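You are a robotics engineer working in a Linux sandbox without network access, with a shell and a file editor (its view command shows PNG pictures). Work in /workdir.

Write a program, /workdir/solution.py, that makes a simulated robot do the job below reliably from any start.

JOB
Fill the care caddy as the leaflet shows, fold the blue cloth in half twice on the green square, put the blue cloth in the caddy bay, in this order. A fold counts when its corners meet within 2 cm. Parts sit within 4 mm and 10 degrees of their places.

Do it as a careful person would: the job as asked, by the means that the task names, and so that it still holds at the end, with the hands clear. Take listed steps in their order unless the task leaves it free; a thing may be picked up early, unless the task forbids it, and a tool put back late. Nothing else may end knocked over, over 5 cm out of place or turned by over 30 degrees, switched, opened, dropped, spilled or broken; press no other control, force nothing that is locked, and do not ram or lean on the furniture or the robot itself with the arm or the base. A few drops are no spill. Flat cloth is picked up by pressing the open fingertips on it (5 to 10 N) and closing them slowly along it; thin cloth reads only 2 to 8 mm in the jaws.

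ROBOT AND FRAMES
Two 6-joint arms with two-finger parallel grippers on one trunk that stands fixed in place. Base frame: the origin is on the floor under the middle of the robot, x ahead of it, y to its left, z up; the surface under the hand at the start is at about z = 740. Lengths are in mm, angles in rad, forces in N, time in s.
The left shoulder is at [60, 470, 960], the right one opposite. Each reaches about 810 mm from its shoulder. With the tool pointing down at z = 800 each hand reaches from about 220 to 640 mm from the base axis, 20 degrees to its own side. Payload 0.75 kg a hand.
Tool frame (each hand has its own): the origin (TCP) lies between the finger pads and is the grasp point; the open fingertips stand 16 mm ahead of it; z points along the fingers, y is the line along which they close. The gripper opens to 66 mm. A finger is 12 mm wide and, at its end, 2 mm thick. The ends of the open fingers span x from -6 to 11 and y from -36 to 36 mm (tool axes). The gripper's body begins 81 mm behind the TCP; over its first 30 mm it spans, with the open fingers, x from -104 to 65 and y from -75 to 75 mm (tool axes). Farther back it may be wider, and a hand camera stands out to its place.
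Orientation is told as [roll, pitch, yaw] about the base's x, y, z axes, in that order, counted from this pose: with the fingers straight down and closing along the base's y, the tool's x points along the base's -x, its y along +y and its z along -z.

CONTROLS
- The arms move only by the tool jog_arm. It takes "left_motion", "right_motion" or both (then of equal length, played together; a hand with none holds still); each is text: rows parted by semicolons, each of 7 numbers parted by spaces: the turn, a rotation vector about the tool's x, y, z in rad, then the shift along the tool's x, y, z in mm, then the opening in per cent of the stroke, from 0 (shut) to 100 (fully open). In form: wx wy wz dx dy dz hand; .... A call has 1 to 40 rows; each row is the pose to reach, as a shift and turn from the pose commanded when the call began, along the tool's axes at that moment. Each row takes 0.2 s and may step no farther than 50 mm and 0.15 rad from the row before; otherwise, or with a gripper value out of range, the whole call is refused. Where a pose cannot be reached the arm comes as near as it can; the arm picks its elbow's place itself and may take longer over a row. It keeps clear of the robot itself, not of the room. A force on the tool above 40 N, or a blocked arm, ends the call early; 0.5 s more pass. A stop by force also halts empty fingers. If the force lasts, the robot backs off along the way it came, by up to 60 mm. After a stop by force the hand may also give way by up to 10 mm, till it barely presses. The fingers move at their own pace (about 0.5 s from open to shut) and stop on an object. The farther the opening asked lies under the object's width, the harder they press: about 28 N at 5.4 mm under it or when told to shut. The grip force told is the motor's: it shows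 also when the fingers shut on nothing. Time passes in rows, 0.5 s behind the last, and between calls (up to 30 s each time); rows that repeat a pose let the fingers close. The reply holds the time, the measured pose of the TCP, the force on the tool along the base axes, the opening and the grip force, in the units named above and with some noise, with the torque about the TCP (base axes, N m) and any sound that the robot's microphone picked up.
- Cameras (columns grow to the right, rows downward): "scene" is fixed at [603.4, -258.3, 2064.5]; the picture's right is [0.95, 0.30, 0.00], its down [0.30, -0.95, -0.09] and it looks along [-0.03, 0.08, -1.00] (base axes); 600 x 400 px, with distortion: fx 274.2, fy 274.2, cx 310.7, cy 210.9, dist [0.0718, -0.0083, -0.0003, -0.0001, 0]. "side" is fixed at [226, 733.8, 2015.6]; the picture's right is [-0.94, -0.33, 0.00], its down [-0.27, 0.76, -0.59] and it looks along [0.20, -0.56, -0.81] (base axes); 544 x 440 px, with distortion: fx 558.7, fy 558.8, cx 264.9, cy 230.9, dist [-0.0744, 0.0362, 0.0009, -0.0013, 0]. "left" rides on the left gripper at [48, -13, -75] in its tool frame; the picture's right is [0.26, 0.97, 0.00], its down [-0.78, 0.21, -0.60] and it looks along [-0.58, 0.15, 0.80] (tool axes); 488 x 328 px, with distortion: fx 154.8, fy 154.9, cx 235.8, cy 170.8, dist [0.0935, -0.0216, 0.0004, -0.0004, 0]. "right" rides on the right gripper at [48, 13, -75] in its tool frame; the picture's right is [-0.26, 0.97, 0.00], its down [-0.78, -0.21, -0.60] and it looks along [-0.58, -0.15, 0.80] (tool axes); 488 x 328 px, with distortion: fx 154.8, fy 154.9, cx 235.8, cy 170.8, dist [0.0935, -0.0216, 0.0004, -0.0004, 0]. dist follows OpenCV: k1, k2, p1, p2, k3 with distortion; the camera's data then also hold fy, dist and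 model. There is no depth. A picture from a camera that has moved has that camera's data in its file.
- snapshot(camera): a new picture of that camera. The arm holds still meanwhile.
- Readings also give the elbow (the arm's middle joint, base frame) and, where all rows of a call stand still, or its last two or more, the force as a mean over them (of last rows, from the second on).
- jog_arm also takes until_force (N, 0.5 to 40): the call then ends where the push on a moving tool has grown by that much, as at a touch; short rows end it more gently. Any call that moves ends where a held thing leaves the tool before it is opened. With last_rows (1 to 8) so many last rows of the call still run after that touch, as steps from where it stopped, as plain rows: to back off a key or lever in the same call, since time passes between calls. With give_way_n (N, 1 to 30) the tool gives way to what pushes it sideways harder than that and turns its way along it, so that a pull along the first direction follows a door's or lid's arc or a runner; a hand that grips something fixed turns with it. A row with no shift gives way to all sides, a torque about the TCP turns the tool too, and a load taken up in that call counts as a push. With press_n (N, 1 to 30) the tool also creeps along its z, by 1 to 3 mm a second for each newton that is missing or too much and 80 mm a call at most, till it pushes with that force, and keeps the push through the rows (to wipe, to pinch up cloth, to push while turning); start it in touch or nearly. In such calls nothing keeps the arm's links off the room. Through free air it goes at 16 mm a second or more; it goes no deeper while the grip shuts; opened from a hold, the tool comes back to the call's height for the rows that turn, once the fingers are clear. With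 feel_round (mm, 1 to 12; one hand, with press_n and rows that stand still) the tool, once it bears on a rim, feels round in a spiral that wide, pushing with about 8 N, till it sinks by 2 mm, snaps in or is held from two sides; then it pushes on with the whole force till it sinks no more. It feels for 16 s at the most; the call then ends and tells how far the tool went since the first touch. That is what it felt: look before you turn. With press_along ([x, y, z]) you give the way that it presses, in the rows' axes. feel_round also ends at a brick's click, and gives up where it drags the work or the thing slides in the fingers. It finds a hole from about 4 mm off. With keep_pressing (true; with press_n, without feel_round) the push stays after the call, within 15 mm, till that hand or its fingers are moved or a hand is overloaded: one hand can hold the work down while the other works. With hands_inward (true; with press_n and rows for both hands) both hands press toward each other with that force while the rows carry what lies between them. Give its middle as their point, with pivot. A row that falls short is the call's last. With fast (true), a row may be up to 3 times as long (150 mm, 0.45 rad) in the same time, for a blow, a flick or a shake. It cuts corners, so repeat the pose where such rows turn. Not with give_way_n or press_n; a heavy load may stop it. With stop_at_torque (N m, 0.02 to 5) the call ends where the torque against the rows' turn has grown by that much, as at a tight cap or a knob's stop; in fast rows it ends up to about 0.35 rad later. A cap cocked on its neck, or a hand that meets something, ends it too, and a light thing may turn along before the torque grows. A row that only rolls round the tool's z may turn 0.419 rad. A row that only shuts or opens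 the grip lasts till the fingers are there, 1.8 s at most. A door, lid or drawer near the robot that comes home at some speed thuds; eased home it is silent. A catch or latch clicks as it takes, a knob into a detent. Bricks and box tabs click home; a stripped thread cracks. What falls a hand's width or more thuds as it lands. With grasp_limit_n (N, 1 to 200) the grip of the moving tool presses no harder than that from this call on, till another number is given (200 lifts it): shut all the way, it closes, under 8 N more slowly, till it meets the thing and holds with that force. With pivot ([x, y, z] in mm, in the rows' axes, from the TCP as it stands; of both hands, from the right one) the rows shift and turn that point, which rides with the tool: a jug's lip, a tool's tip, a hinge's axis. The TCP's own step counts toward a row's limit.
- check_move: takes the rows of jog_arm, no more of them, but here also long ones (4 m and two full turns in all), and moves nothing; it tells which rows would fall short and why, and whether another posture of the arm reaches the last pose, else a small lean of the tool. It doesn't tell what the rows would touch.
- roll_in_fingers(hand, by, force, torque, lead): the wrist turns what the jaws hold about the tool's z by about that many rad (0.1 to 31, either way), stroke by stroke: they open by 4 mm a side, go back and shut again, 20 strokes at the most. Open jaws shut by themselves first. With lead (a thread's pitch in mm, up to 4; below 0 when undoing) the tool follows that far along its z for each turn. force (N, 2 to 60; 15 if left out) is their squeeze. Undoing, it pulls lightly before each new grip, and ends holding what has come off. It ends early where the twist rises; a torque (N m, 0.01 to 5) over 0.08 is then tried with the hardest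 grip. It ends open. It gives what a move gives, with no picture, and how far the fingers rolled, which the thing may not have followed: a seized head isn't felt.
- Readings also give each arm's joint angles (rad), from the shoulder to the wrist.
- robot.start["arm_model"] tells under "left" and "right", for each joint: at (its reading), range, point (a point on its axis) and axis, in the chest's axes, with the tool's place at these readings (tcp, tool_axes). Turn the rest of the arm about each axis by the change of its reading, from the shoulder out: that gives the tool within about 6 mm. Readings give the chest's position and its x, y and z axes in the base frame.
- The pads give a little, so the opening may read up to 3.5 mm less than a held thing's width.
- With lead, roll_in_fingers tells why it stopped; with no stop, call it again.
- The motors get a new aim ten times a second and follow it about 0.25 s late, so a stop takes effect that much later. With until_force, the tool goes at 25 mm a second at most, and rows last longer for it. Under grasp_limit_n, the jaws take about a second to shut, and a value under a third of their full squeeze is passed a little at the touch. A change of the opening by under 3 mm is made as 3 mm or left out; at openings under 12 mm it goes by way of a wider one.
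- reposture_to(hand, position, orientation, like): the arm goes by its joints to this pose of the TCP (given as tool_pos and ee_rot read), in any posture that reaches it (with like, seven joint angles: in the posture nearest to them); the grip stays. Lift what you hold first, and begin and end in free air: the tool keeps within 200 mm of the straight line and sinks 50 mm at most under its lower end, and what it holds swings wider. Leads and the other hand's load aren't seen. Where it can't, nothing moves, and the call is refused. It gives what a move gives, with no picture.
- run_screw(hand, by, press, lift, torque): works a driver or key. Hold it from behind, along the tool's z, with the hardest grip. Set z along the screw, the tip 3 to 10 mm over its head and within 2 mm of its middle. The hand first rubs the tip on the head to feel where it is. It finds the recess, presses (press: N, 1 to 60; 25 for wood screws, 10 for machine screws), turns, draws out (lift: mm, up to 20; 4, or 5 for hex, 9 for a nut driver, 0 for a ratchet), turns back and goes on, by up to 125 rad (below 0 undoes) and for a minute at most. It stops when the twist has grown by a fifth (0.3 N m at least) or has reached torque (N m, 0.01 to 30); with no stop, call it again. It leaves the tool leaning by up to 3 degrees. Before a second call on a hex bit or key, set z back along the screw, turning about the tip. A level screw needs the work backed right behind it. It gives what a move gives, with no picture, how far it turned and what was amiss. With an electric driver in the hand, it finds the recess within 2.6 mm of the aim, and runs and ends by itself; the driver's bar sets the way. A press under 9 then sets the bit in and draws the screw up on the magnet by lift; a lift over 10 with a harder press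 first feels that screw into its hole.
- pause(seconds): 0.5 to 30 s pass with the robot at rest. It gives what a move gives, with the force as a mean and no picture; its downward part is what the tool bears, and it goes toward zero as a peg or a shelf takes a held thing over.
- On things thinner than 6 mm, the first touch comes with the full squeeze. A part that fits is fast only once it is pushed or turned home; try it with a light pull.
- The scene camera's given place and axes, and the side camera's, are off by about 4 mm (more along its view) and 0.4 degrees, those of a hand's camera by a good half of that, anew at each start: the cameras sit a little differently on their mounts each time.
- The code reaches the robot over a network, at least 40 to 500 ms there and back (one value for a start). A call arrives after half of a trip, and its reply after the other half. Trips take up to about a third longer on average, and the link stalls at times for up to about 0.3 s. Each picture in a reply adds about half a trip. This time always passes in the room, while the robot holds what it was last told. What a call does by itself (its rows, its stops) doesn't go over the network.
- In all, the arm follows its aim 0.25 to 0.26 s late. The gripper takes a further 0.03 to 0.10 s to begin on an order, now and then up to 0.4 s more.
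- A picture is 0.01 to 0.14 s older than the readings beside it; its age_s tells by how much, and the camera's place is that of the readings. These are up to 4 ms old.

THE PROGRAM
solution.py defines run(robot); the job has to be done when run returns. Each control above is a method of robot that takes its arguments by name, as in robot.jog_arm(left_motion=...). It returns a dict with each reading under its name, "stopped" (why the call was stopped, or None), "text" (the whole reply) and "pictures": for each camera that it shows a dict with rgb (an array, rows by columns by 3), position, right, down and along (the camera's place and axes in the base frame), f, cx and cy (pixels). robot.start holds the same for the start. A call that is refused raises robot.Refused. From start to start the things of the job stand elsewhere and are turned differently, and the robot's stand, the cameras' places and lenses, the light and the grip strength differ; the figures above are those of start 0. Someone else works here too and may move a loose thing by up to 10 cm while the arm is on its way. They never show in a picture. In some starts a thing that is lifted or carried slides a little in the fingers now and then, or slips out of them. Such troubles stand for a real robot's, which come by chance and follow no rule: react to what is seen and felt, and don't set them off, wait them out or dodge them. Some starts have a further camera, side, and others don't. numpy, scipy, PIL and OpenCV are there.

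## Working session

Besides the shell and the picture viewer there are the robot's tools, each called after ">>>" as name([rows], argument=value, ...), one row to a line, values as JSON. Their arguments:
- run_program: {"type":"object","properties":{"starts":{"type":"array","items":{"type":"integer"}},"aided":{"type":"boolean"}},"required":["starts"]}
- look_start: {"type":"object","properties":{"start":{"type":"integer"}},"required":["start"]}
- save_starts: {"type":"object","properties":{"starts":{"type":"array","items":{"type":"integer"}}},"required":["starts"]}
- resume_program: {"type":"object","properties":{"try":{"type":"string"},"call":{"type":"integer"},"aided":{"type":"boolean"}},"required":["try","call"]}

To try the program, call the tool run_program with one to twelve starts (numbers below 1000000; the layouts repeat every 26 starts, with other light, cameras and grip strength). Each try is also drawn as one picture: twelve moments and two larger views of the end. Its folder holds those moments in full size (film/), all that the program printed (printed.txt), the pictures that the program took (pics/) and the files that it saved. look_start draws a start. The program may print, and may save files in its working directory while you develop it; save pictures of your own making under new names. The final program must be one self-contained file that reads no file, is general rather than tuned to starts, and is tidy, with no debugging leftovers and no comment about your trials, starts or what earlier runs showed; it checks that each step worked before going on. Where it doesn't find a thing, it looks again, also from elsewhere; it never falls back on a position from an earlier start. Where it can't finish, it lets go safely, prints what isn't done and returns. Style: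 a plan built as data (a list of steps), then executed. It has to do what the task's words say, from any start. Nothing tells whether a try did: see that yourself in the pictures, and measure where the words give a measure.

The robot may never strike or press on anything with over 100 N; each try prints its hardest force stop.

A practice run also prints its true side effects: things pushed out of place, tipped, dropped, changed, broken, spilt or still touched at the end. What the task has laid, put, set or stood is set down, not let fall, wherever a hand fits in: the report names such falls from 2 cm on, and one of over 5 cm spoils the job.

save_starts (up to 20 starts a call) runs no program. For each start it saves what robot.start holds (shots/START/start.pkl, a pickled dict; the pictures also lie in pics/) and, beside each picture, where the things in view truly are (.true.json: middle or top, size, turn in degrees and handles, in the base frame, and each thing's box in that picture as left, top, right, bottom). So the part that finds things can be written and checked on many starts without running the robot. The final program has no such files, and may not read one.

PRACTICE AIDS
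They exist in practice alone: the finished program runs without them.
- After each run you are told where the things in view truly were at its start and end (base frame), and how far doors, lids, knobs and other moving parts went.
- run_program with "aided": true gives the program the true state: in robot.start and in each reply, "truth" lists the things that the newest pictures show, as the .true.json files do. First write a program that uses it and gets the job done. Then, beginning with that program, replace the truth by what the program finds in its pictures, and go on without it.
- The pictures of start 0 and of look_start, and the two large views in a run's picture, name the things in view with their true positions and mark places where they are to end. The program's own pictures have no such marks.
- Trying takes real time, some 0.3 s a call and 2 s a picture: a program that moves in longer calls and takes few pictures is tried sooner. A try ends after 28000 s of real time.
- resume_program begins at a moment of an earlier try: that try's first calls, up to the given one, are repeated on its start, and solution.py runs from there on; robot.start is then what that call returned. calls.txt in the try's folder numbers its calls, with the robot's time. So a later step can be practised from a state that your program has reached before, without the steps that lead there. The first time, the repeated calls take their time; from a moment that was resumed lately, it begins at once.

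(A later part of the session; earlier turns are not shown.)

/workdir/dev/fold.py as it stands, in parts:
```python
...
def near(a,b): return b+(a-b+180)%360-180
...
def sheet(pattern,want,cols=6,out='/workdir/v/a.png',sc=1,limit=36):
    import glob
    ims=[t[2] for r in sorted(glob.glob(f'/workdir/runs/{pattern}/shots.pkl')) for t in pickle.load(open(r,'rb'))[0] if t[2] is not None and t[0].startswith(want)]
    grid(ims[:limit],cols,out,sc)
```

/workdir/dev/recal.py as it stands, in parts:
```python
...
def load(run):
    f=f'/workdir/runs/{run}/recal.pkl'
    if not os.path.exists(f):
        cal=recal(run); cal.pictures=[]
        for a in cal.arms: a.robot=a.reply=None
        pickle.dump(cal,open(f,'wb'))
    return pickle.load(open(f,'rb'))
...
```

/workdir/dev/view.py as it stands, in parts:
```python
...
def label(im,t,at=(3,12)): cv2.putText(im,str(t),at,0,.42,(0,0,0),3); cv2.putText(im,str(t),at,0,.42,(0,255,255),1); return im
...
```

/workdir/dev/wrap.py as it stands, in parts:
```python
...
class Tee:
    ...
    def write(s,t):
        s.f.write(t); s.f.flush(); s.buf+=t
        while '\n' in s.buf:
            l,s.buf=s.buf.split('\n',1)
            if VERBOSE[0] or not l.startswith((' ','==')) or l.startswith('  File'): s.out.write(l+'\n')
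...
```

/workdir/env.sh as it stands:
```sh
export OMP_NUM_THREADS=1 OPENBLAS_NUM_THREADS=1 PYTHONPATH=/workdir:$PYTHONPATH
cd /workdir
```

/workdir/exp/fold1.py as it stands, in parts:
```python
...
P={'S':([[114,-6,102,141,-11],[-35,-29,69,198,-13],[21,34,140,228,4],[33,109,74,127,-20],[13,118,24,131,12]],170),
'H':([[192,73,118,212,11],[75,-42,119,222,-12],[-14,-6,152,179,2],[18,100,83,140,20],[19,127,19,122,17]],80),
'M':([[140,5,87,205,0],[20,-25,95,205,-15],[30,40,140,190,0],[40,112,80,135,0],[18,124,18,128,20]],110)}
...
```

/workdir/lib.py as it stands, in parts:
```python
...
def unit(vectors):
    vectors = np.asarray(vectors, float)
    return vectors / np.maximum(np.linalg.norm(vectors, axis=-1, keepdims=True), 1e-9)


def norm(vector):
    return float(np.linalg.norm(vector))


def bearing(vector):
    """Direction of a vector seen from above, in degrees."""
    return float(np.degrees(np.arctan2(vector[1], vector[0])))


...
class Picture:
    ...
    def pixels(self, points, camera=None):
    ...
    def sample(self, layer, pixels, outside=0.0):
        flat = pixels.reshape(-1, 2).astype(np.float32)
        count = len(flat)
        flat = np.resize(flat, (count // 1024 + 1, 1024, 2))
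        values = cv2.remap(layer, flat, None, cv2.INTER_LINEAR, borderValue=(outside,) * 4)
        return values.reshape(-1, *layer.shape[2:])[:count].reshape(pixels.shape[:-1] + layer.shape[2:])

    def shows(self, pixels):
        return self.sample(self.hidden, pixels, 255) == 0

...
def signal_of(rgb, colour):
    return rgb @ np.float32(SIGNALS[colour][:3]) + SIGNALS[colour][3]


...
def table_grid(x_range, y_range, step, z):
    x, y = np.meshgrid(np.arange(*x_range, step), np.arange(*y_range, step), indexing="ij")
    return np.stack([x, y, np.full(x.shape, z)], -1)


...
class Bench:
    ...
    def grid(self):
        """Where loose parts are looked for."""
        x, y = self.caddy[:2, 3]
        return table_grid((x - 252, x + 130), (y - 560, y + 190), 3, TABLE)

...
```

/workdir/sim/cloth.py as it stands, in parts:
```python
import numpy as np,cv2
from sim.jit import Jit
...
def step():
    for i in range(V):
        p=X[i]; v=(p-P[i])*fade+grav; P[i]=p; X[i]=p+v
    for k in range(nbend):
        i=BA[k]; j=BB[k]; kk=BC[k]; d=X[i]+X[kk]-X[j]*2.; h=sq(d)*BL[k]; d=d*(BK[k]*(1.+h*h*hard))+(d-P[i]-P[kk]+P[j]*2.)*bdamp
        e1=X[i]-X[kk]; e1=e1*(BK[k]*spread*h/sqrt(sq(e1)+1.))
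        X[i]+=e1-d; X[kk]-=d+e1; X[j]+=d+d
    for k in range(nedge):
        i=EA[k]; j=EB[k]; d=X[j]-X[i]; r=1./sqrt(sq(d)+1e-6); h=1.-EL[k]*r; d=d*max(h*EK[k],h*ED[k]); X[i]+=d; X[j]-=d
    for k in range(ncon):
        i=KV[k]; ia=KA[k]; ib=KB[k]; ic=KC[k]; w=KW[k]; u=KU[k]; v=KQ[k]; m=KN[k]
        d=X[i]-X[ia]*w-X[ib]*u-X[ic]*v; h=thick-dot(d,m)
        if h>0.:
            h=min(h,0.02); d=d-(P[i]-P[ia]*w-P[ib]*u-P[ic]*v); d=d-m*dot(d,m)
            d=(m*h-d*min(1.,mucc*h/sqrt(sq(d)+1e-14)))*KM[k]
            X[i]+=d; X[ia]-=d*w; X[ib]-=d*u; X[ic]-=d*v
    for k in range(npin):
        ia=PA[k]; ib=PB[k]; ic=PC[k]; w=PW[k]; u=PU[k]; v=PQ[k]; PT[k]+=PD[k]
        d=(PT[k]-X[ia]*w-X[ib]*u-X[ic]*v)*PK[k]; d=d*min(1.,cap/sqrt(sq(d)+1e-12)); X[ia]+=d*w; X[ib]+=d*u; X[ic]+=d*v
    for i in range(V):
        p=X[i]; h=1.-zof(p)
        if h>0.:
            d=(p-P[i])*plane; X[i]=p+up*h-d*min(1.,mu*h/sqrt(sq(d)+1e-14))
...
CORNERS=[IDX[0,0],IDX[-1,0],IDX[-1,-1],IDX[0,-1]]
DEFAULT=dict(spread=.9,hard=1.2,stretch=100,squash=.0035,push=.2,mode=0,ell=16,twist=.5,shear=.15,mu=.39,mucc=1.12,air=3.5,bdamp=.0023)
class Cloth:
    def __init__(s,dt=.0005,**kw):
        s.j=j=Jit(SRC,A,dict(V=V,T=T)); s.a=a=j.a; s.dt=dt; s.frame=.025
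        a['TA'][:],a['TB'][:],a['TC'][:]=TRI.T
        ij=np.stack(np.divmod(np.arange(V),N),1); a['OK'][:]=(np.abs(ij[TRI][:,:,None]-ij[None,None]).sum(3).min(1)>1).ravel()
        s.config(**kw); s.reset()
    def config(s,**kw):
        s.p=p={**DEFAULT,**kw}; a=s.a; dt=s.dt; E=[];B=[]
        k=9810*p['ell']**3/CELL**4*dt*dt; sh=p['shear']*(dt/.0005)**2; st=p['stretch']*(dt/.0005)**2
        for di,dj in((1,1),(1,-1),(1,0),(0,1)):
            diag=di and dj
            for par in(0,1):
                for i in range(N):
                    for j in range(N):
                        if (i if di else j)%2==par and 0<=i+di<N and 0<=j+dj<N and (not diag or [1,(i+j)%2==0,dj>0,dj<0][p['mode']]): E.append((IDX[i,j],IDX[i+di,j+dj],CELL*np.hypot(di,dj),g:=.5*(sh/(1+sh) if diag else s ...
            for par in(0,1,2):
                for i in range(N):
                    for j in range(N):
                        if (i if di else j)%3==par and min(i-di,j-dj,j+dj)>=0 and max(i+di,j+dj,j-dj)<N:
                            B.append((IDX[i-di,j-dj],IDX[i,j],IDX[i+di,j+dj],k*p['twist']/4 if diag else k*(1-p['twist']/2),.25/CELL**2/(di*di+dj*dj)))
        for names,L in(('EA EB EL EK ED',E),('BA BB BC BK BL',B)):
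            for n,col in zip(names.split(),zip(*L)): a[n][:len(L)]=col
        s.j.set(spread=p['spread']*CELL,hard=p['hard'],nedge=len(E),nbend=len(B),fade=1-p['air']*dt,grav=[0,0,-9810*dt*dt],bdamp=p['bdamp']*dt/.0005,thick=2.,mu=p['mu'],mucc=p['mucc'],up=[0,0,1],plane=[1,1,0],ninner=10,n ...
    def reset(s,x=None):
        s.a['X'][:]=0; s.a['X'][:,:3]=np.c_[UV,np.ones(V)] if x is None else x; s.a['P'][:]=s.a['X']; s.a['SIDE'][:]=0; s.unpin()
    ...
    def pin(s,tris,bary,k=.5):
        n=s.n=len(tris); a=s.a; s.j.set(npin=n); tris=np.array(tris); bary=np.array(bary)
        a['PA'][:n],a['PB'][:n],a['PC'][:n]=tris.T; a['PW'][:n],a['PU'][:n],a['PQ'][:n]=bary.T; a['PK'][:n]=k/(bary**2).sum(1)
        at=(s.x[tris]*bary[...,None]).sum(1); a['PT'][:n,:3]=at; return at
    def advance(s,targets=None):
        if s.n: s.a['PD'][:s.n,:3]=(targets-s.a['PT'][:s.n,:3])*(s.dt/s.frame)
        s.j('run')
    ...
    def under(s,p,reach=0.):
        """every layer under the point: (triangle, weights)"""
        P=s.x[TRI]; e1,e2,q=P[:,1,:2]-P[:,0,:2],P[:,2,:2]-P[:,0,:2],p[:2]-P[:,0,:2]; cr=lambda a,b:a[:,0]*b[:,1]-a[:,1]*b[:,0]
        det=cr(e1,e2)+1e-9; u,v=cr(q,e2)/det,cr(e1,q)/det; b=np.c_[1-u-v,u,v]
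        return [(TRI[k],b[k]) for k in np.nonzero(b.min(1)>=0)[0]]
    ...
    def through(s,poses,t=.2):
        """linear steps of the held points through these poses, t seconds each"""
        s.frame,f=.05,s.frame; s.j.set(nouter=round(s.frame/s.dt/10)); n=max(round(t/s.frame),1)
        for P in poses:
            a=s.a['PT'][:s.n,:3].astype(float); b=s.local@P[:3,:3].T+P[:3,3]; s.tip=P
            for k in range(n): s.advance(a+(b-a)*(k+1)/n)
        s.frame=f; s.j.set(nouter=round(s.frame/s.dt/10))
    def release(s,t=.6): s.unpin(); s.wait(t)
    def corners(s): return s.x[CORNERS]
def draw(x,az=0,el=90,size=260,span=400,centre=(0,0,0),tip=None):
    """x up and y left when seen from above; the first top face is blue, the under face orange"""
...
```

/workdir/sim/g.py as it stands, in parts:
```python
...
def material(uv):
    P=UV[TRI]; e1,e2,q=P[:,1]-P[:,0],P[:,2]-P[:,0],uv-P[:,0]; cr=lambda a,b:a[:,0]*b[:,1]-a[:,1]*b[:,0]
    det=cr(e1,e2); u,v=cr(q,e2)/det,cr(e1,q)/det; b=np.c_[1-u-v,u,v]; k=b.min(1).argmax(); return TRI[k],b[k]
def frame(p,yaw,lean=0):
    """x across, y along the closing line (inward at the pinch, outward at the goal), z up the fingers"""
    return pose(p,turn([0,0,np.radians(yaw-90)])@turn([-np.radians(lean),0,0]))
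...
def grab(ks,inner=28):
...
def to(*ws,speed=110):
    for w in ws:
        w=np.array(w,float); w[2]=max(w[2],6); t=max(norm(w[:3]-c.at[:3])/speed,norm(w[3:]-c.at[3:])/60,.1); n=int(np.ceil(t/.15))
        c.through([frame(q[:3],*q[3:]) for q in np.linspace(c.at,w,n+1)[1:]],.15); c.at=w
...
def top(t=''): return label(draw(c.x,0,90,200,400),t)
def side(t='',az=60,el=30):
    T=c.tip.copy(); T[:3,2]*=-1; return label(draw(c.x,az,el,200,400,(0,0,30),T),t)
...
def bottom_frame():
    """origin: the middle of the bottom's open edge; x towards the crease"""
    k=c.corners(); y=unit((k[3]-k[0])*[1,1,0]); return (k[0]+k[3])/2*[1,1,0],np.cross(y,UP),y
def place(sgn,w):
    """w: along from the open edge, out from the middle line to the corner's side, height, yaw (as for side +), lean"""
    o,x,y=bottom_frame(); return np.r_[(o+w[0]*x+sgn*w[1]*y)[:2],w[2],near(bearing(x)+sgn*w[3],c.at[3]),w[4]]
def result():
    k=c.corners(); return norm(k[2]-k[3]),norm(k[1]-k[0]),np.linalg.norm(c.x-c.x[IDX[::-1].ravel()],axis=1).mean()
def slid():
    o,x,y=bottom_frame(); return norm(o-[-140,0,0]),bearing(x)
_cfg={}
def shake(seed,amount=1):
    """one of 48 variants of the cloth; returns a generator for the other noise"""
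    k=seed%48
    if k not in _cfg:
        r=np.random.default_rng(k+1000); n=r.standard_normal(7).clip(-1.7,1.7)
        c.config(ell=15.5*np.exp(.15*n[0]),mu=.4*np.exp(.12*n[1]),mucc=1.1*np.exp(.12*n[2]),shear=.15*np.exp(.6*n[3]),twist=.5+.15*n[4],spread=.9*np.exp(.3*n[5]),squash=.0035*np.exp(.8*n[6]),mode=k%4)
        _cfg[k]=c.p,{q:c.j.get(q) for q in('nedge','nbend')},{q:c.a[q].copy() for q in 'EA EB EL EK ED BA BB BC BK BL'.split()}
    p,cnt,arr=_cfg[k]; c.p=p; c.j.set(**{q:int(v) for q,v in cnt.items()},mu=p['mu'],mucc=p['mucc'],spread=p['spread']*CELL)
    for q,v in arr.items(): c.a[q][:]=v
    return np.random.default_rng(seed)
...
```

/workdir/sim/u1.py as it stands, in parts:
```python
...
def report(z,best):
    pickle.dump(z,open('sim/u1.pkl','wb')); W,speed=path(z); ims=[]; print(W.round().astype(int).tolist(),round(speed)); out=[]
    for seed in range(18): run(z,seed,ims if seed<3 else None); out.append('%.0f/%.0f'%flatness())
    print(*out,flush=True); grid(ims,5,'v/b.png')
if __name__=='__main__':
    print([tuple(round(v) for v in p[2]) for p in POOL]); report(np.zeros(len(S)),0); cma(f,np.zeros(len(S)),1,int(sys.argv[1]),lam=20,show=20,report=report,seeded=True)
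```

View /workdir/v/a.png

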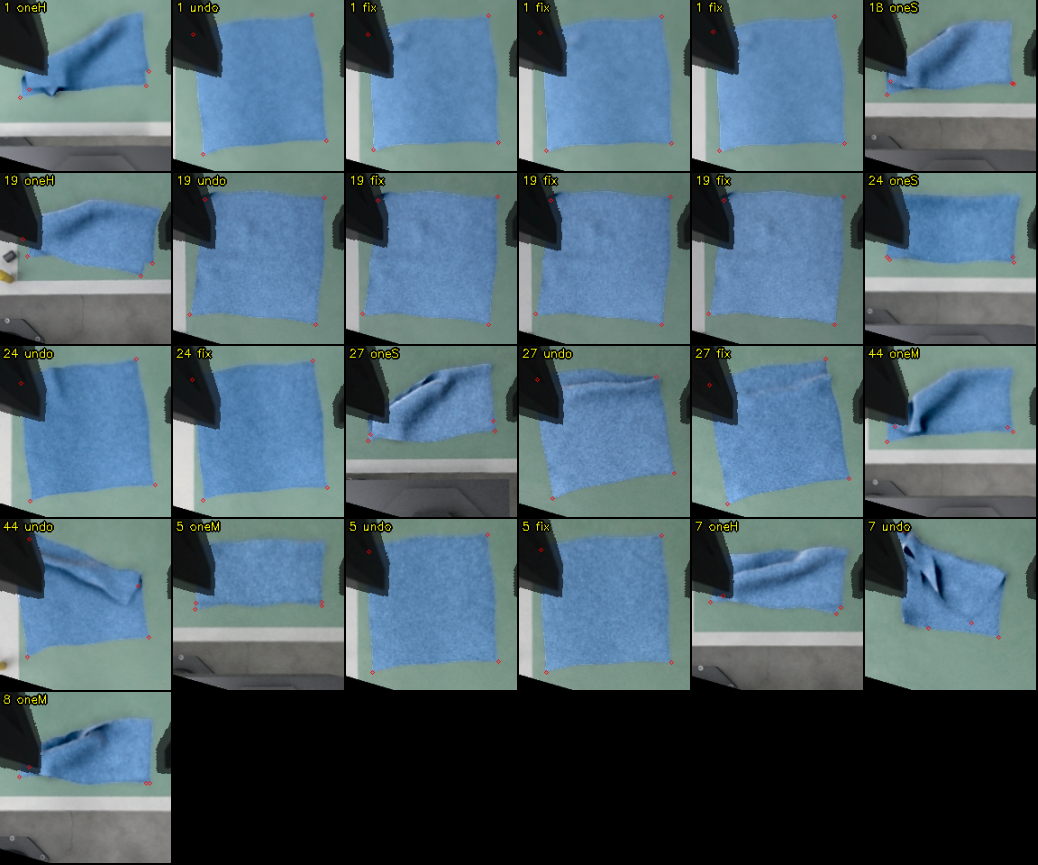

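```bash
cd /workdir; . ./env.sh; cat > sim/real.py <<'E'
"""episodes of the real runs and their replay in the model"""
from sim.g import *
from dev.fold import polyline,tipped,TABLE,signal_of,table_grid,TIP,apply,turn_vector,inverse
import pickle,glob
RES=5
def episodes(pattern):
    out=[]
    for r in sorted(glob.glob(f'/workdir/runs/{pattern}/shots.pkl')):
        shots,data=pickle.load(open(r,'rb')); k=0; ep=None
        for d in data:
            if d[0]=='flat': ep=dict(run=r.split('/')[-2],flat=d[1],steps=[]); out.append(ep); continue
            if d[0]=='see':
                tag,p,im,cor,topz=shots[k]; k+=1; mask=None
                if im is not None:
                    m=cor.mean(0); g=table_grid((m[0]-220,m[0]+220),(m[1]-220,m[1]+220),RES,TABLE+4); uv=p.pixels(g)
                    mask=(g[0,0,:2],signal_of(p.sample(p.rgb,uv),'blue')>.08,p.shows(uv),im)
                d=('see',cor,tag,topz-TABLE,mask)
            if ep is not None: ep['steps'].append(d)
    return out
def lay_flat(cor):
    m=cor[:,:2].mean(0); u,_,vt=np.linalg.svd((cor[:,:2]-m).T@UV[CORNERS]); c.reset(np.c_[UV@(u@vt).T+m,np.ones(V)])
def drive(ws,speed,tau=.17):
    """as the arm does it: rows of 0.2 s that ease in and out, followed with a lag"""
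    ws=np.array(ws,float); d=np.diff(ws,axis=0); t=np.cumsum(np.r_[0,np.maximum(np.maximum(np.linalg.norm(d[:,:3],axis=1)/min(speed*.2,44),np.linalg.norm(d[:,3:],axis=1)/7.16),1e-6)])
    n=int(np.ceil(t[-1]))+3; pace=np.minimum(np.minimum(np.arange(1,n+1),np.arange(n,0,-1))/2.5,1); u=np.cumsum(pace)/pace.sum()*t[-1]
    rows=np.array([np.interp(np.r_[u,u[-1]],t,v) for v in ws.T]).T; at=c.at.copy(); P=[]; k=1-np.exp(-.2/tau)*.6
    for q in [*rows,rows[-1]]: at=at+(q-at)*k; P.append(frame(at[:3],*at[3:]))
    c.through(P,.2); c.at=at
def silhouette(origin,shape):
    im=np.zeros(shape,np.uint8)
    for tri in ((c.x[TRI][...,1::-1]-origin[::-1])/RES*8).round().astype(np.int32): cv2.fillConvexPoly(im,tri,1,cv2.LINE_8,3)
    return im>0
def replay(ep,takes=1,ims=None,inner=25):
    lay_flat(ep['flat']); out=[]; low=np.array([0,0,TABLE]); last=ep['flat']
    for d in ep['steps']:
        if d[0]=='take':
            if takes==0 or d[3]<.8: break
            takes-=1; k=np.argmin(np.linalg.norm(last[:,:2]-(d[1]-34*d[2])[:2],axis=1)-.8*last[:,2]); grab([k],inner)
        elif d[0]=='go':
            ws=d[1].copy(); ws[:,2]-=TABLE; ws[:,3]+=near(ws[0,3],c.at[3])-ws[0,3]; ws[-1,:3]=d[3]-low; ws[0]=c.at; drive(ws,d[2])
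        elif d[0]=='free': c.release(.5)
        elif d[0]=='see':
            last=d[1]; e=np.linalg.norm(c.corners()-(last-low),axis=1); area=top=0
            if d[4] is not None:
                o,blue,ok,im=d[4]; area=((silhouette(o,blue.shape)^blue)&ok).sum()*RES**2/800; top=c.x[:,2].max()-d[3]
                if ims is not None: ims+=[im,label(draw(c.x,0,90,190,380,last.mean(0)),'%.0f/%.0f'%(c.x[:,2].max(),d[3]))]
            out.append((e.mean(),area,top))
    return np.array(out)
E
cat > sim/t4.py <<'E'
from sim.real import *
import time
E=episodes('044_*'); pickle.dump(E,open('sim/ep044.pkl','wb')); ims=[]; t=time.time()
for ep in E: print(ep['run'],replay(ep,1,ims).round().astype(int).tolist())
print(time.time()-t); grid(ims,6,'v/a.png',.8)
E
python sim/t4.py
```

```text
044_start1 [[20, 0, 0], [24, 0, 0], [24, 12, -21]]
044_start18 [[13, 0, 0], [17, 0, 0], [17, 12, -26]]
044_start19 [[11, 0, 0], [14, 0, 0], [18, 8, -21]]
044_start24 [[13, 0, 0], [13, 0, 0], [10, 6, -5]]
044_start27 [[17, 0, 0], [18, 0, 0], [17, 12, -18]]
044_start44 [[19, 0, 0], [25, 0, 0], [23, 13, -17]]
044_start5 [[12, 0, 0], [13, 0, 0], [13, 7, 0]]
044_start7 [[15, 0, 0], [19, 0, 0], [19, 6, -24]]
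044_start8 [[16, 0, 0], [21, 0, 0], [22, 13, -14]]
4.408198595046997
```

View /workdir/v/a.png

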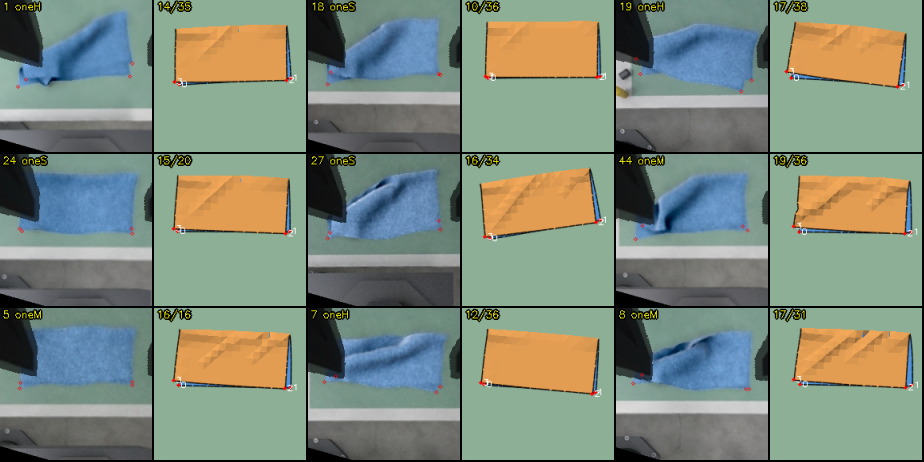

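```bash
cd /workdir; . ./env.sh; python - <<'E'
from dev.fold import *
ims=[]
for r in (5,24,18,44,1,8):
    S=pickle.load(open(f'runs/044_start{r}/shots.pkl','rb'))[0]
    t=[s for s in S if s[0].endswith('high')][0]; ims.append(label(enh(bgr(t[1])),f'{r} {t[0]}'))
grid(ims,2,'v/a.png',1)
E
```

```text
(no output)
```

View /workdir/v/a.png

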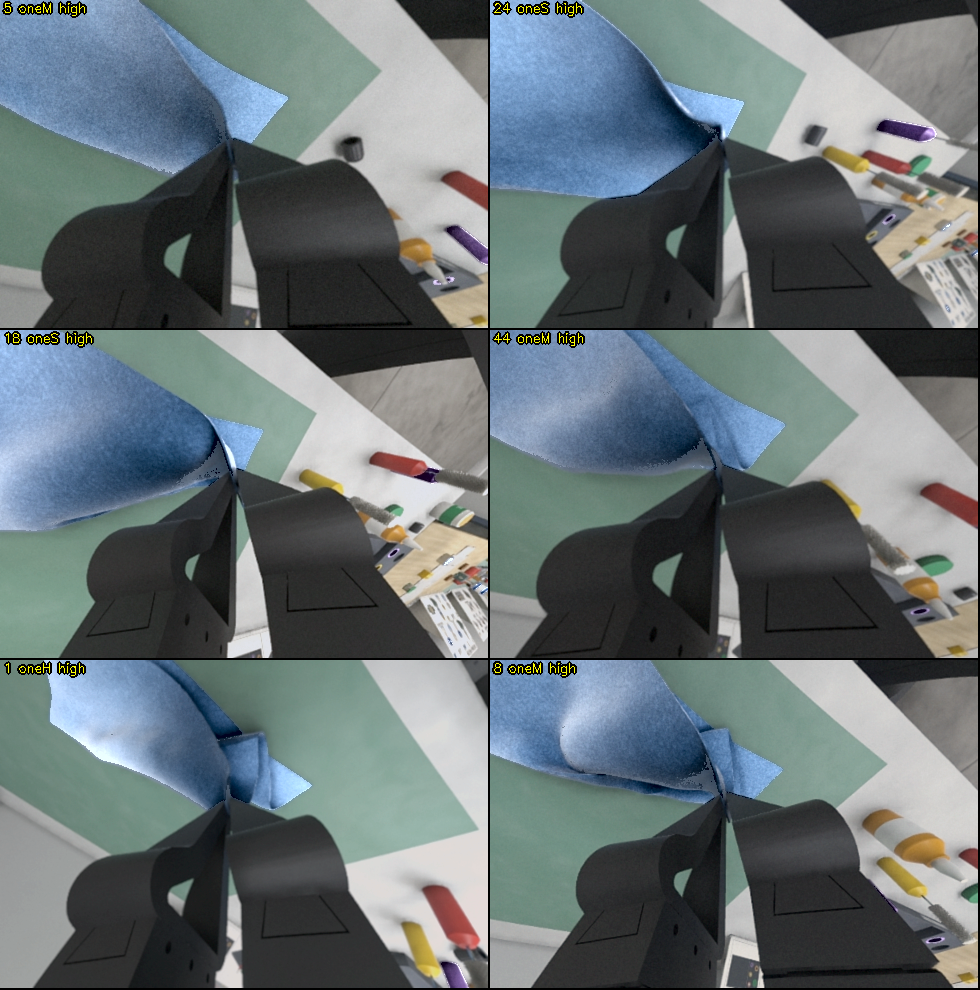

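```bash
cd /workdir; . ./env.sh; python - <<'E'
s=open('sim/cloth.py').read()
s=s.replace("d=d*(BK[k]*(1.+h*h*hard))+(d-P[i]-P[kk]+P[j]*2.)*bdamp\n","e2=d-P[i]-P[kk]+P[j]*2.\n        d=d*(BK[k]*(1.+h*h*hard)/(1.+h*soft))+e2*min(0.12,bdamp+BK[k]*bfric/sqrt(sq(e2)+1e-14))\n")
s=s.replace("DEFAULT=dict(","DEFAULT=dict(soft=0.,bfric=0.,")
s=s.replace("s.j.set(spread=","s.j.set(soft=p['soft'],bfric=p['bfric'],spread=")
open('sim/cloth.py','w').write(s)
E
cat > sim/fit3.py <<'E'
from sim.real import *
import time
E=pickle.load(open('sim/ep044.pkl','rb'))
K=dict(ell=(14,.3),hard=(.3,1.),spread=(.3,1.),soft=(1,1.),bfric=(.6,1.),shear=(.15,1.),squash=(.005,1.),push=(.2,.7),mu=(.4,.25),mucc=(1.,.3),twist=(.5,.35),air=(3.,.4))
def par(z): return {k:float(v*np.exp(s*x)) for (k,(v,s)),x in zip(K.items(),z)}
def f(z,it=0,ims=None):
    p=par(z); p['twist']=min(p['twist'],1.5); p['push']=min(p['push'],1); c.config(**p,mode=MODE); t=[]
    for ep in E:
        r=replay(ep,1,ims); t.append(r[:,0].mean()+r[-1,1]+.3*abs(r[-1,2]))
    t=np.nan_to_num(t,nan=200)
    if ims is not None: print(np.round(t))
    return np.mean(t)+.1*z@z
MODE=0
def report(z,best):
    ims=[]; print({k:round(v,3) for k,v in par(z).items()},f(z,0,ims),flush=True); grid(ims,6,'v/a.png',.8); pickle.dump(z,open('sim/fit3.pkl','wb'))
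if __name__=='__main__': report(np.zeros(len(K)),0); cma(f,np.zeros(len(K)),1,14,lam=14,show=7,report=report)
E
timeout 570 python sim/fit3.py
```

```text
[38. 34. 19. 19. 33. 35. 20. 22. 38.]
{'ell': 14.0, 'hard': 0.3, 'spread': 0.3, 'soft': 1.0, 'bfric': 0.6, 'shear': 0.15, 'squash': 0.005, 'push': 0.2, 'mu': 0.4, 'mucc': 1.0, 'twist': 0.5, 'air': 3.0} 28.757818136928076
it 7 best 28.4 median 35.7 sigma 0.71 t 240
[29. 30. 29. 22. 32. 33. 19. 23. 33.]
{'ell': 15.982, 'hard': 0.407, 'spread': 0.074, 'soft': 0.458, 'bfric': 0.283, 'shear': 0.155, 'squash': 0.001, 'push': 0.216, 'mu': 0.35, 'mucc': 1.451, 'twist': 0.379, 'air': 3.045} 28.52753202534193
it 14 best 27.6 median 33.6 sigma 0.64 t 480
[30. 32. 25. 21. 35. 30. 22. 23. 30.]
{'ell': 17.143, 'hard': 0.535, 'spread': 0.19, 'soft': 1.578, 'bfric': 0.338, 'shear': 0.286, 'squash': 0.001, 'push': 0.113, 'mu': 0.346, 'mucc': 1.227, 'twist': 0.408, 'air': 2.444} 28.14955331329191
```

View /workdir/v/a.png

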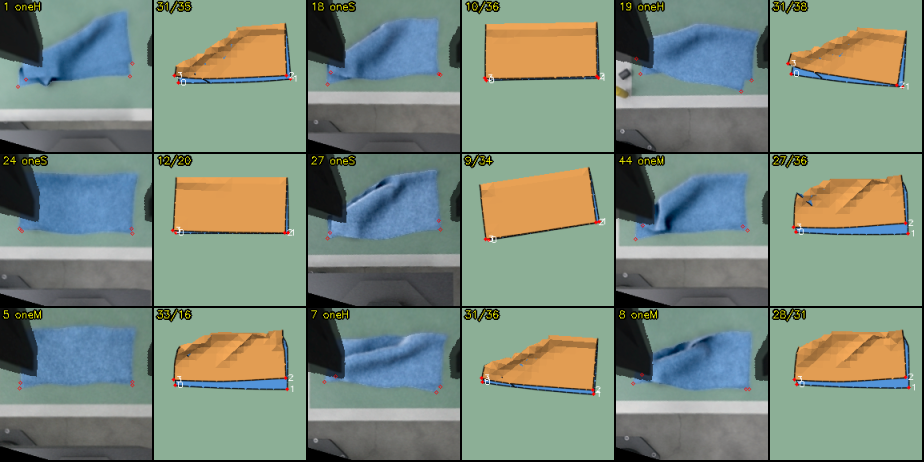

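```bash
cd /workdir; . ./env.sh; python - <<'E'
s=open('sim/g.py').read()
old=s[s.index("        r=np.random.default_rng(k+1000)"):s.index("        _cfg[k]=c.p")]
new="""        r=np.random.default_rng(k+1000); n=r.standard_normal(9).clip(-1.7,1.7); u=(k*.618)%1
        c.config(ell=16*np.exp(.12*n[0]),mu=.37*np.exp(.1*n[1]),mucc=1.2*np.exp(.12*n[2]),shear=.22*np.exp(.6*n[3]),twist=.45+.12*n[4],spread=(.8-.7*u)*np.exp(.3*n[5]),squash=.002*np.exp(.8*n[6]),
                 bfric=.1+.6*u,soft=2*u*np.exp(.4*n[7]),hard=1.1-.7*u,air=3,push=.15,mode=k%4)
"""
s=s.replace(old,new).replace("spread=p['spread']*CELL)","spread=p['spread']*CELL,**{q:p[q] for q in('bfric','soft','hard')})")
open('sim/g.py','w').write(s)
E
cat > sim/w2.py <<'E'
from sim.g import *
import time
def move(k,sgn,W,speed=110,ims=None):
    grab([k],25)
    for w in [place(sgn,w) for w in W[:-1]]: to(w,speed=speed)
    ims is not None and ims.append(side(az=60*sgn))
    to(place(sgn,W[-1]),speed=speed); c.release(.4); ims is not None and ims.append(top('%.0f %.0f %.0f'%result()))
PEEL=[[170,55,85,180,0],[108,77,108,160,0],[40,112,80,135,0],[18,122,18,135,15]]
PLANS={'low':[(1,-1,[[220,125,45,200,0],[120,125,55,160,0],[45,125,45,135,0],[18,122,18,135,15]]),(2,1,PEEL)],
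'mid':[(1,-1,[[220,110,80,200,0],[130,100,110,160,0],[45,115,80,135,0],[18,122,18,135,15]]),(2,1,PEEL)],
'ear':[(2,1,[[220,90,70,200,0],[130,50,80,190,0],[90,45,18,185,10]]),(1,-1,[[220,120,80,200,0],[130,120,115,160,0],[45,122,80,135,0],[18,122,18,135,15]]),(2,1,PEEL[1:])]}
if __name__=='__main__':
    ims=[]
    for n,steps in PLANS.items():
        out=[]
        for seed in range(10):
            shake(seed); c.reset(); row=[]
            for st in steps: move(*st,ims=row)
            if seed in(0,1): ims+=row[-6:]+[row[0]*0]*(6-len(row))
            out.append('%.0f/%.0f/%.0f'%result())
        print(n,*out)
    grid(ims,6,'v/a.png',.8)
E
python sim/w2.py
```

```text
low 25/61/28 39/48/45 32/41/32 67/61/49 21/74/27 9/37/22 71/41/47 8/74/55 15/87/30 19/39/33
mid 30/44/34 32/45/38 43/41/41 21/39/23 25/40/31 21/50/27 56/39/43 20/53/39 22/77/30 27/43/32
ear 63/62/41 24/77/37 33/51/36 32/66/45 87/62/40 18/58/30 27/45/34 10/62/33 66/55/39 34/54/35
```

View /workdir/v/a.png

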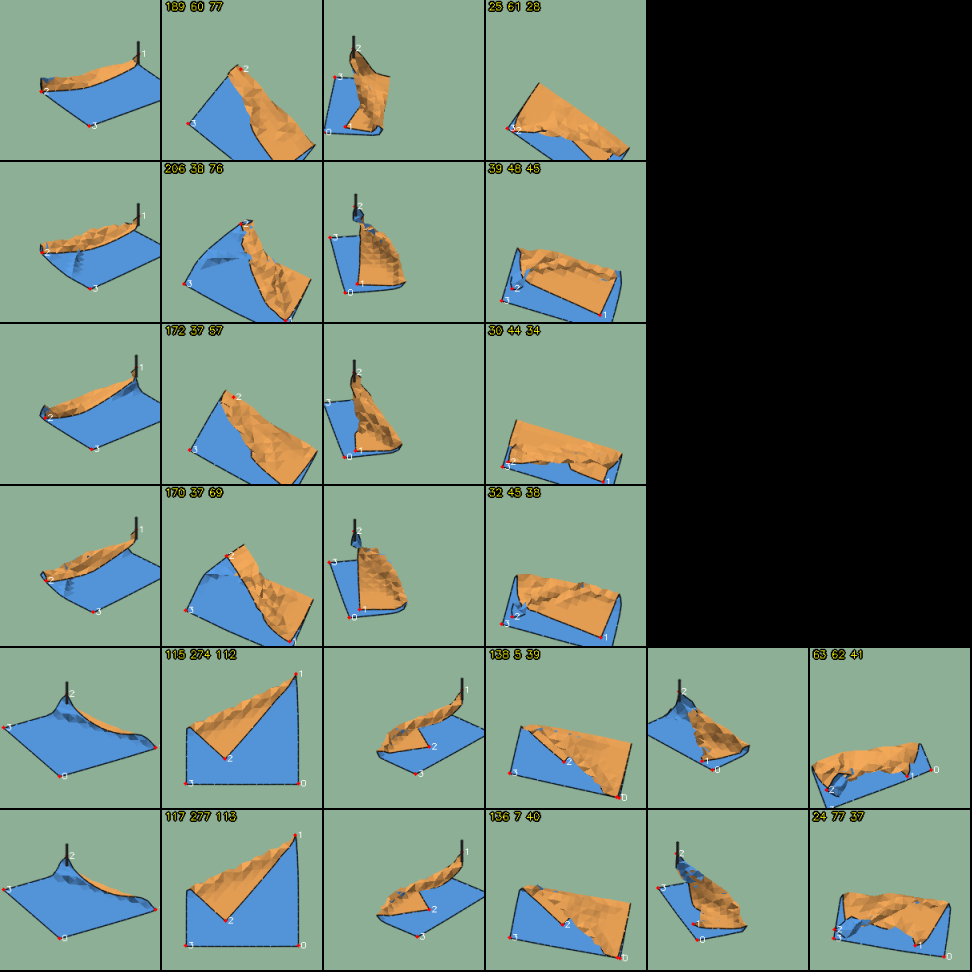

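```bash
cd /workdir; . ./env.sh; cat > sim/o5.py <<'E'
from sim.real import *
NAME=sys.argv[1] if len(sys.argv)>1 else 'one'
END=[17,123,17]
STARTS={'one':[([[140,10,100],[20,-20,110],[60,20,160],[130,70,105],[45,105,75],END],[200,200,190,170,140,130])],
'two':[([[170,50,100],[70,20,95],[40,70,80],[30,110,55],END],[200,185,160,140,130]),([[110,90,90],[70,85,95],[35,110,55],END],[150,140,135,135])],
'ear':[([[200,90,70],[130,60,80],[95,60,18]],[200,190,180]),([[220,120,80],[130,115,115],[55,105,80],END],[200,160,135,135]),([[110,70,85],[70,85,90],[35,110,55],END],[160,145,135,135])]}[NAME]
def plan(z):
    out=[]; k=0
    for n,(W,yaw) in enumerate(STARTS):
        W=np.array(W,float); S=np.tile([28,28,22.],(len(W),1)); S[-1]=[4,4,2] if W[-1].tolist()==END else [25,25,2]; W+=S*z[k:k+W.size].reshape(-1,3); k+=W.size
        W[:,2]=W[:,2].clip(12); lean=np.r_[np.zeros(len(W)-1),15]; out.append((np.c_[W,yaw,lean],np.clip(120*np.exp(.3*z[k]),60,220))); k+=1
    return out
DIM=sum(3*len(W)+1 for W,_ in STARTS)
def covered(k):
    q=UV[CORNERS[k]]; d=-unit(q); n=0; x=c.x
    for z in(3,15,30):
        tri,b=material(q+d*z); p=b@x[tri]; n+=any(w@x[t,2]>p[2]+.8 for t,w in c.under(p))
    return n
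def run(z,seed,ims=None):
    r=shake(seed); c.reset(); pen=0
    for n,(W,speed) in enumerate(plan(z)):
        k,sg=((2,1),(1,-1))[n%2]; pen+=8*covered(k) if n else 0; grab([k],int(r.choice([22,25,28]))); W[:,:3]+=r.normal(0,2,(len(W),3)); ws=[c.at]
        for w in W[:-1]: c.at,a=ws[-1],c.at; ws.append(place(sg,w)); c.at=a
        drive(ws,speed); ims is not None and ims.append(side(az=70*sg)); drive([c.at,place(sg,W[-1])],85); c.release(.4); g=result(); ims is not None and ims.append(top('%.0f %.0f %.0f'%g))
    return np.sqrt(g[0]+.8*g[1]+1.5*g[2]+pen+.1*abs(slid()[1])+.03*slid()[0])
def f(z,it): return np.mean([run(z,it*2+k) for k in range(2)])**2+.03*z@z
def report(z,best):
    pickle.dump(z,open(f'sim/o5{NAME}.pkl','wb')); ims=[]; print([(W.round().astype(int).tolist(),round(v)) for W,v in plan(z)]); out=[]
    for seed in range(16): run(z,seed,ims if seed<6//len(STARTS)+(len(STARTS)>1) else None); out.append('%.0f/%.0f/%.0f'%result())
    print(*out,flush=True); grid(ims,6 if len(STARTS)!=2 else 4,f'v/o5{NAME}.png',.8)
if __name__=='__main__': cma(f,np.zeros(DIM),1,int(sys.argv[2]),lam=20,show=25,report=report,seeded=True,pool=False)
E
(python sim/o5.py one 100 > v/one.txt 2>&1; python sim/o5.py ear 50 > v/ear.txt 2>&1) &
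python sim/o5.py two 100 > v/two.txt 2>&1; wait; tail -n 6 v/one.txt v/two.txt v/ear.txt
```

```text
Still running in the background as job /tmp/bash_jobs.1000/f885cb3cb746 (pid 7266).
```

```bash
cd /workdir; tail -n 9 v/one.txt v/two.txt
```

```text
==> v/one.txt <==
it 25 best 17.8 median 85.6 sigma 0.51 t 525
[([[122, -21, 108, 200, 0], [-12, -25, 151, 200, 0], [16, 34, 190, 190, 0], [164, -16, 65, 170, 0], [8, 66, 106, 140, 0], [12, 123, 15, 130, 15]], 140)]
16/15/16 3/2/8 10/3/5 17/7/12 7/16/16 7/16/15 8/6/5 23/125/37 14/23/20 5/3/5 12/33/17 10/107/31 7/2/6 14/2/9 7/3/6 23/26/18
it 50 best 19.0 median 54.4 sigma 0.31 t 1082
[([[115, -19, 118, 200, 0], [4, -26, 150, 200, 0], [12, 8, 210, 190, 0], [157, -7, 78, 170, 0], [31, 70, 107, 140, 0], [10, 124, 17, 130, 15]], 106)]
8/4/4 10/3/12 4/3/2 22/6/16 6/2/4 7/14/15 5/6/5 18/84/31 17/17/19 7/3/9 3/61/15 6/54/22 4/3/13 4/4/4 5/3/3 16/25/16

==> v/two.txt <==
it 25 best 43.7 median 84.2 sigma 0.40 t 845
[([[147, 14, 94, 200, 0], [31, -42, 103, 185, 0], [-20, 70, 84, 160, 0], [35, 129, 86, 140, 0], [12, 128, 16, 130, 15]], 156), ([[69, 48, 60, 150, 0], [42, 32, 60, 140, 0], [13, 63, 45, 135, 0], [20, 122, 16, 135, 15]], 148)]
4/20/10 35/12/21 9/25/7 4/27/11 4/64/10 24/14/18 15/49/11 14/33/21 13/47/22 29/19/21 20/22/19 17/17/18 17/16/20 23/31/21 13/35/13 17/11/20
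```

```bash
cd /workdir; tail -n 6 v/one.txt v/two.txt | cut -c1-420
```

```text
==> v/one.txt <==
it 50 best 19.0 median 54.4 sigma 0.31 t 1082
[([[115, -19, 118, 200, 0], [4, -26, 150, 200, 0], [12, 8, 210, 190, 0], [157, -7, 78, 170, 0], [31, 70, 107, 140, 0], [10, 124, 17, 130, 15]], 106)]
8/4/4 10/3/12 4/3/2 22/6/16 6/2/4 7/14/15 5/6/5 18/84/31 17/17/19 7/3/9 3/61/15 6/54/22 4/3/13 4/4/4 5/3/3 16/25/16
it 75 best 27.3 median 51.1 sigma 0.30 t 1642
[([[117, -8, 117, 200, 0], [-4, -36, 161, 200, 0], [12, 23, 202, 190, 0], [138, -10, 87, 170, 0], [34, 75, 113, 140, 0], [9, 123, 16, 130, 15]], 109)]
3/3/2 5/3/9 5/3/3 16/10/17 6/3/4 4/17/16 2/3/2 28/82/32 12/12/16 9/4/10 6/75/25 6/50/22 4/2/17 11/11/18 2/24/2 9/18/16

==> v/two.txt <==
it 25 best 43.7 median 84.2 sigma 0.40 t 845
[([[147, 14, 94, 200, 0], [31, -42, 103, 185, 0], [-20, 70, 84, 160, 0], [35, 129, 86, 140, 0], [12, 128, 16, 130, 15]], 156), ([[69, 48, 60, 150, 0], [42, 32, 60, 140, 0], [13, 63, 45, 135, 0], [20, 122, 16, 135, 15]], 148)]
4/20/10 35/12/21 9/25/7 4/27/11 4/64/10 24/14/18 15/49/11 14/33/21 13/47/22 29/19/21 20/22/19 17/17/18 17/16/20 23/31/21 13/35/13 17/11/20
it 50 best 39.8 median 69.3 sigma 0.35 t 1680
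[([[160, 16, 96, 200, 0], [13, -41, 84, 185, 0], [-16, 87, 89, 160, 0], [46, 142, 82, 140, 0], [11, 126, 16, 130, 15]], 148), ([[70, 55, 50, 150, 0], [67, 61, 57, 140, 0], [16, 67, 34, 135, 0], [21, 120, 19, 135, 15]], 168)]
6/32/11 17/25/16 14/28/10 8/5/8 4/55/12 13/17/17 17/38/9 15/20/17 4/23/11 29/28/21 19/34/22 15/14/17 15/40/20 14/32/20 16/27/14 28/35/25
```

View /workdir/v/o5one.png

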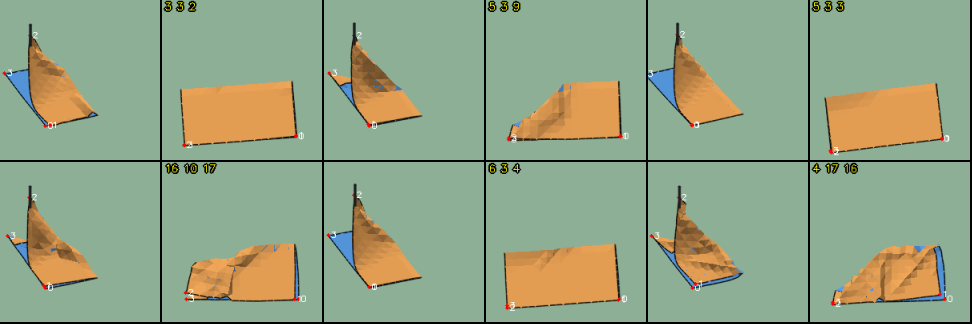

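```bash
cd /workdir; . ./env.sh; kill -- -$(cat /tmp/bash_jobs.1000/f885cb3cb746/pid); python - <<'E'
s=open('sim/cloth.py').read()
s=s.replace("h=min(h,0.02)","h=min(h,shove)").replace("def __init__(s,dt=.0005,**kw):","def __init__(s,dt=float(os.environ.get('DT',.001)),**kw):").replace("import numpy as np,cv2","import numpy as np,cv2,os")
s=s.replace("ninner=10,nouter=round(s.frame/dt/10),cap=.5)","ninner=5,nouter=round(s.frame/dt/5),cap=1000*dt,shove=60*dt)").replace("round(s.frame/s.dt/10)","round(s.frame/s.dt/5)")
open('sim/cloth.py','w').write(s)
E
cat >> sim/real.py <<'E'
def grab_edge(t,inner=20):
    """the far edge, t from its middle towards A"""
    q=np.array([140.,t]); hits=[];loc=[]
    for z in(0,6,12):
        for x in(-5,5): hits.append(material(q+[-(inner-z),x])); loc.append(z)
    at=c.pin(*zip(*hits),k=.15); loc=np.array(loc,float); tip=at[loc==0].mean(0); inw=unit((tip-at[loc==12].mean(0))*[1,1,0])
    F=frame(tip,bearing(inw)); L0=(at-tip)@F[:3,:3]; L1=np.c_[np.sign(L0[:,0])*5,0*loc,loc+1]
    for u in np.linspace(0,1,13)[1:]:
        th=u*np.pi/2; c.advance((L0*(1-u)+u*np.c_[L1[:,0],-L1[:,2]*np.cos(th),L1[:,2]*np.sin(th)])@F[:3,:3].T+tip)
    c.local=L1; c.tip=F; c.at=np.r_[tip,bearing(inw),0]
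IDEAL=np.c_[140-abs(UV[:,0]),UV[:,1]]
def quality():
    """gap at A, gap at B, mean and 90th percentile of the deviation from a flat fold"""
    o,x,y=bottom_frame(); p=(c.x-o)@np.array([x,y]).T; e=np.linalg.norm(p-IDEAL,axis=1); k=c.corners()
    return norm((k[2]-k[3])[:2]),norm((k[1]-k[0])[:2]),e.mean(),np.percentile(e,92)
def route(sg,W):
    a=c.at; ws=[a]
    for w in W: c.at=ws[-1]; ws.append(place(sg,w))
    c.at=a; return ws
E
cat > sim/t5.py <<'E'
from sim.real import *
import time
W=[[114,-6,102,141,-11],[-35,-29,69,198,-13],[21,34,140,228,4],[33,109,74,127,-20],[13,118,24,131,12]]; t=time.time(); out=[]
for seed in range(16):
    shake(seed); c.reset(); grab([2],25); drive(route(1,W[:-1]),170); drive(route(1,W[-1:]),85); c.release(.4); out.append('%.0f/%.0f/%.0f'%tuple(np.array(quality())[[0,1,3]]))
print(*out,time.time()-t)
E
for d in .0005 .001 .00125 .0016667; do DT=$d python sim/t5.py; done
```

```text
2/17/11 2/18/47 3/18/12 20/128/85 3/2/3 5/84/49 4/10/6 4/131/97 21/73/57 4/33/44 1/22/18 3/88/76 12/18/48 6/14/40 3/35/11 7/124/80 10.06780195236206
5/5/4 14/16/50 3/19/13 8/70/47 4/3/4 11/37/43 1/3/3 15/143/97 3/17/12 4/35/49 27/122/34 5/142/89 5/23/41 4/19/13 6/82/26 8/141/73 5.654257535934448
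7/16/12 14/17/51 3/22/15 5/63/47 5/3/5 9/100/66 2/3/3 22/178/101 1/22/16 6/35/48 8/119/24 9/134/86 8/36/49 4/20/43 6/81/27 5/67/63 4.9048144817352295
4/27/19 8/27/51 3/21/13 6/82/55 3/12/8 11/87/58 3/19/11 18/169/101 13/90/48 13/92/60 7/117/46 13/133/83 10/33/46 3/23/38 7/109/23 5/70/66 4.022715091705322
```

```bash
cd /workdir; . ./env.sh; cat > sim/o6.py <<'E'
from sim.real import *
NAME=sys.argv[1] if len(sys.argv)>1 else 'mid'
T0,W0={'mid':(10,[[170,10,120],[40,0,130],[-60,0,110],[20,0,160],[60,10,100]]),'quarter':(70,[[160,10,110],[20,-40,120],[0,0,150],[90,40,130],[50,60,90]])}[NAME]
def plan(z):
    t=np.clip(T0+25*z[0],0,115); W=np.array(W0)+[35,35,28]*z[2:17].reshape(-1,3); W[:,2]=W[:,2].clip(20)
    W=np.r_[W,[[18+5*z[17],t+5*z[18],17]]]; return t,np.c_[W,np.full(6,180),[0]*5+[15]],np.clip(150*np.exp(.3*z[1]),70,220)
def run(z,seed,ims=None):
    r=shake(seed); c.reset(); t,W,speed=plan(z); grab_edge(t+r.normal(0,2)); W[:,:3]+=r.normal(0,2,(len(W),3))
    drive(route(1,W[:-1]),speed); ims is not None and ims.append(side(az=70)); drive(route(1,W[-1:]),85); c.release(.4); g=quality(); ims is not None and ims.append(top('%.0f %.0f %.0f %.0f'%g))
    return np.sqrt(.7*g[0]+.7*g[1]+g[2]+.6*g[3]+.1*abs(slid()[1])+.03*slid()[0])
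def f(z,it): return np.mean([run(z,it*2+k) for k in range(2)])**2+.03*z@z
def report(z,best):
    pickle.dump(z,open(f'sim/o6{NAME}.pkl','wb')); ims=[]; t,W,v=plan(z); print(round(t),W[:,:3].round().astype(int).tolist(),round(v)); out=[]
    for seed in range(16): run(z,seed,ims if seed<6 else None); out.append('%.0f/%.0f/%.0f'%tuple(np.array(quality())[[0,1,3]]))
    print(*out,flush=True); grid(ims,6,f'v/o6{NAME}.png',.8)
if __name__=='__main__': cma(f,np.zeros(19),1,int(sys.argv[2]),lam=20,show=20,report=report,seeded=True,pool=False)
E
export DT=.00125; python sim/o6.py mid 40 > v/one.txt 2>&1 &
python sim/o6.py quarter 40 > v/two.txt 2>&1; wait; cat v/one.txt v/two.txt; python -c "
import cv2,numpy as np; cv2.imwrite('v/a.png',np.vstack([cv2.imread(f'v/o6{n}.png') for n in('mid','quarter')]))"
```

```text
it 20 best 113.1 median 205.1 sigma 1.32 t 201
115 [[107, -62, 48], [-3, -23, 70], [-2, 22, 125], [23, 54, 72], [0, 31, 44], [9, 128, 17]] 220
69/32/39 28/27/62 17/13/69 29/40/72 11/35/86 9/38/74 31/24/61 13/135/103 24/45/62 10/34/55 24/23/65 19/130/83 26/15/61 31/29/51 44/33/61 46/65/66
it 40 best 96.5 median 121.0 sigma 0.86 t 365
115 [[116, -33, 20], [-9, -26, 71], [-3, 43, 99], [-58, 66, 44], [20, 61, 80], [10, 123, 17]] 203
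14/10/27 11/6/38 39/11/34 5/30/39 53/211/145 5/24/42 13/10/43 14/149/95 40/5/45 11/14/56 23/10/38 23/77/71 19/5/31 9/7/57 16/8/48 18/56/46
it 20 best 80.8 median 137.3 sigma 0.64 t 189
115 [[144, -34, 59], [-14, -18, 113], [5, 46, 134], [-35, 85, 36], [40, 48, 92], [13, 120, 17]] 162
10/16/64 10/16/85 14/18/83 10/14/47 1/6/34 5/8/65 16/23/82 36/127/109 2/14/61 4/15/73 13/55/65 40/107/73 16/24/80 17/18/71 15/18/73 25/44/69
it 40 best 88.0 median 91.5 sigma 0.34 t 369
115 [[145, -38, 40], [-1, -26, 58], [-3, 37, 111], [-48, 138, 20], [67, 42, 117], [16, 123, 17]] 220
34/4/8 22/9/47 7/6/10 16/13/34 5/21/41 8/15/35 10/8/36 5/105/89 13/23/38 21/14/43 24/32/38 20/102/64 28/14/30 11/2/29 14/6/22 19/46/42
```

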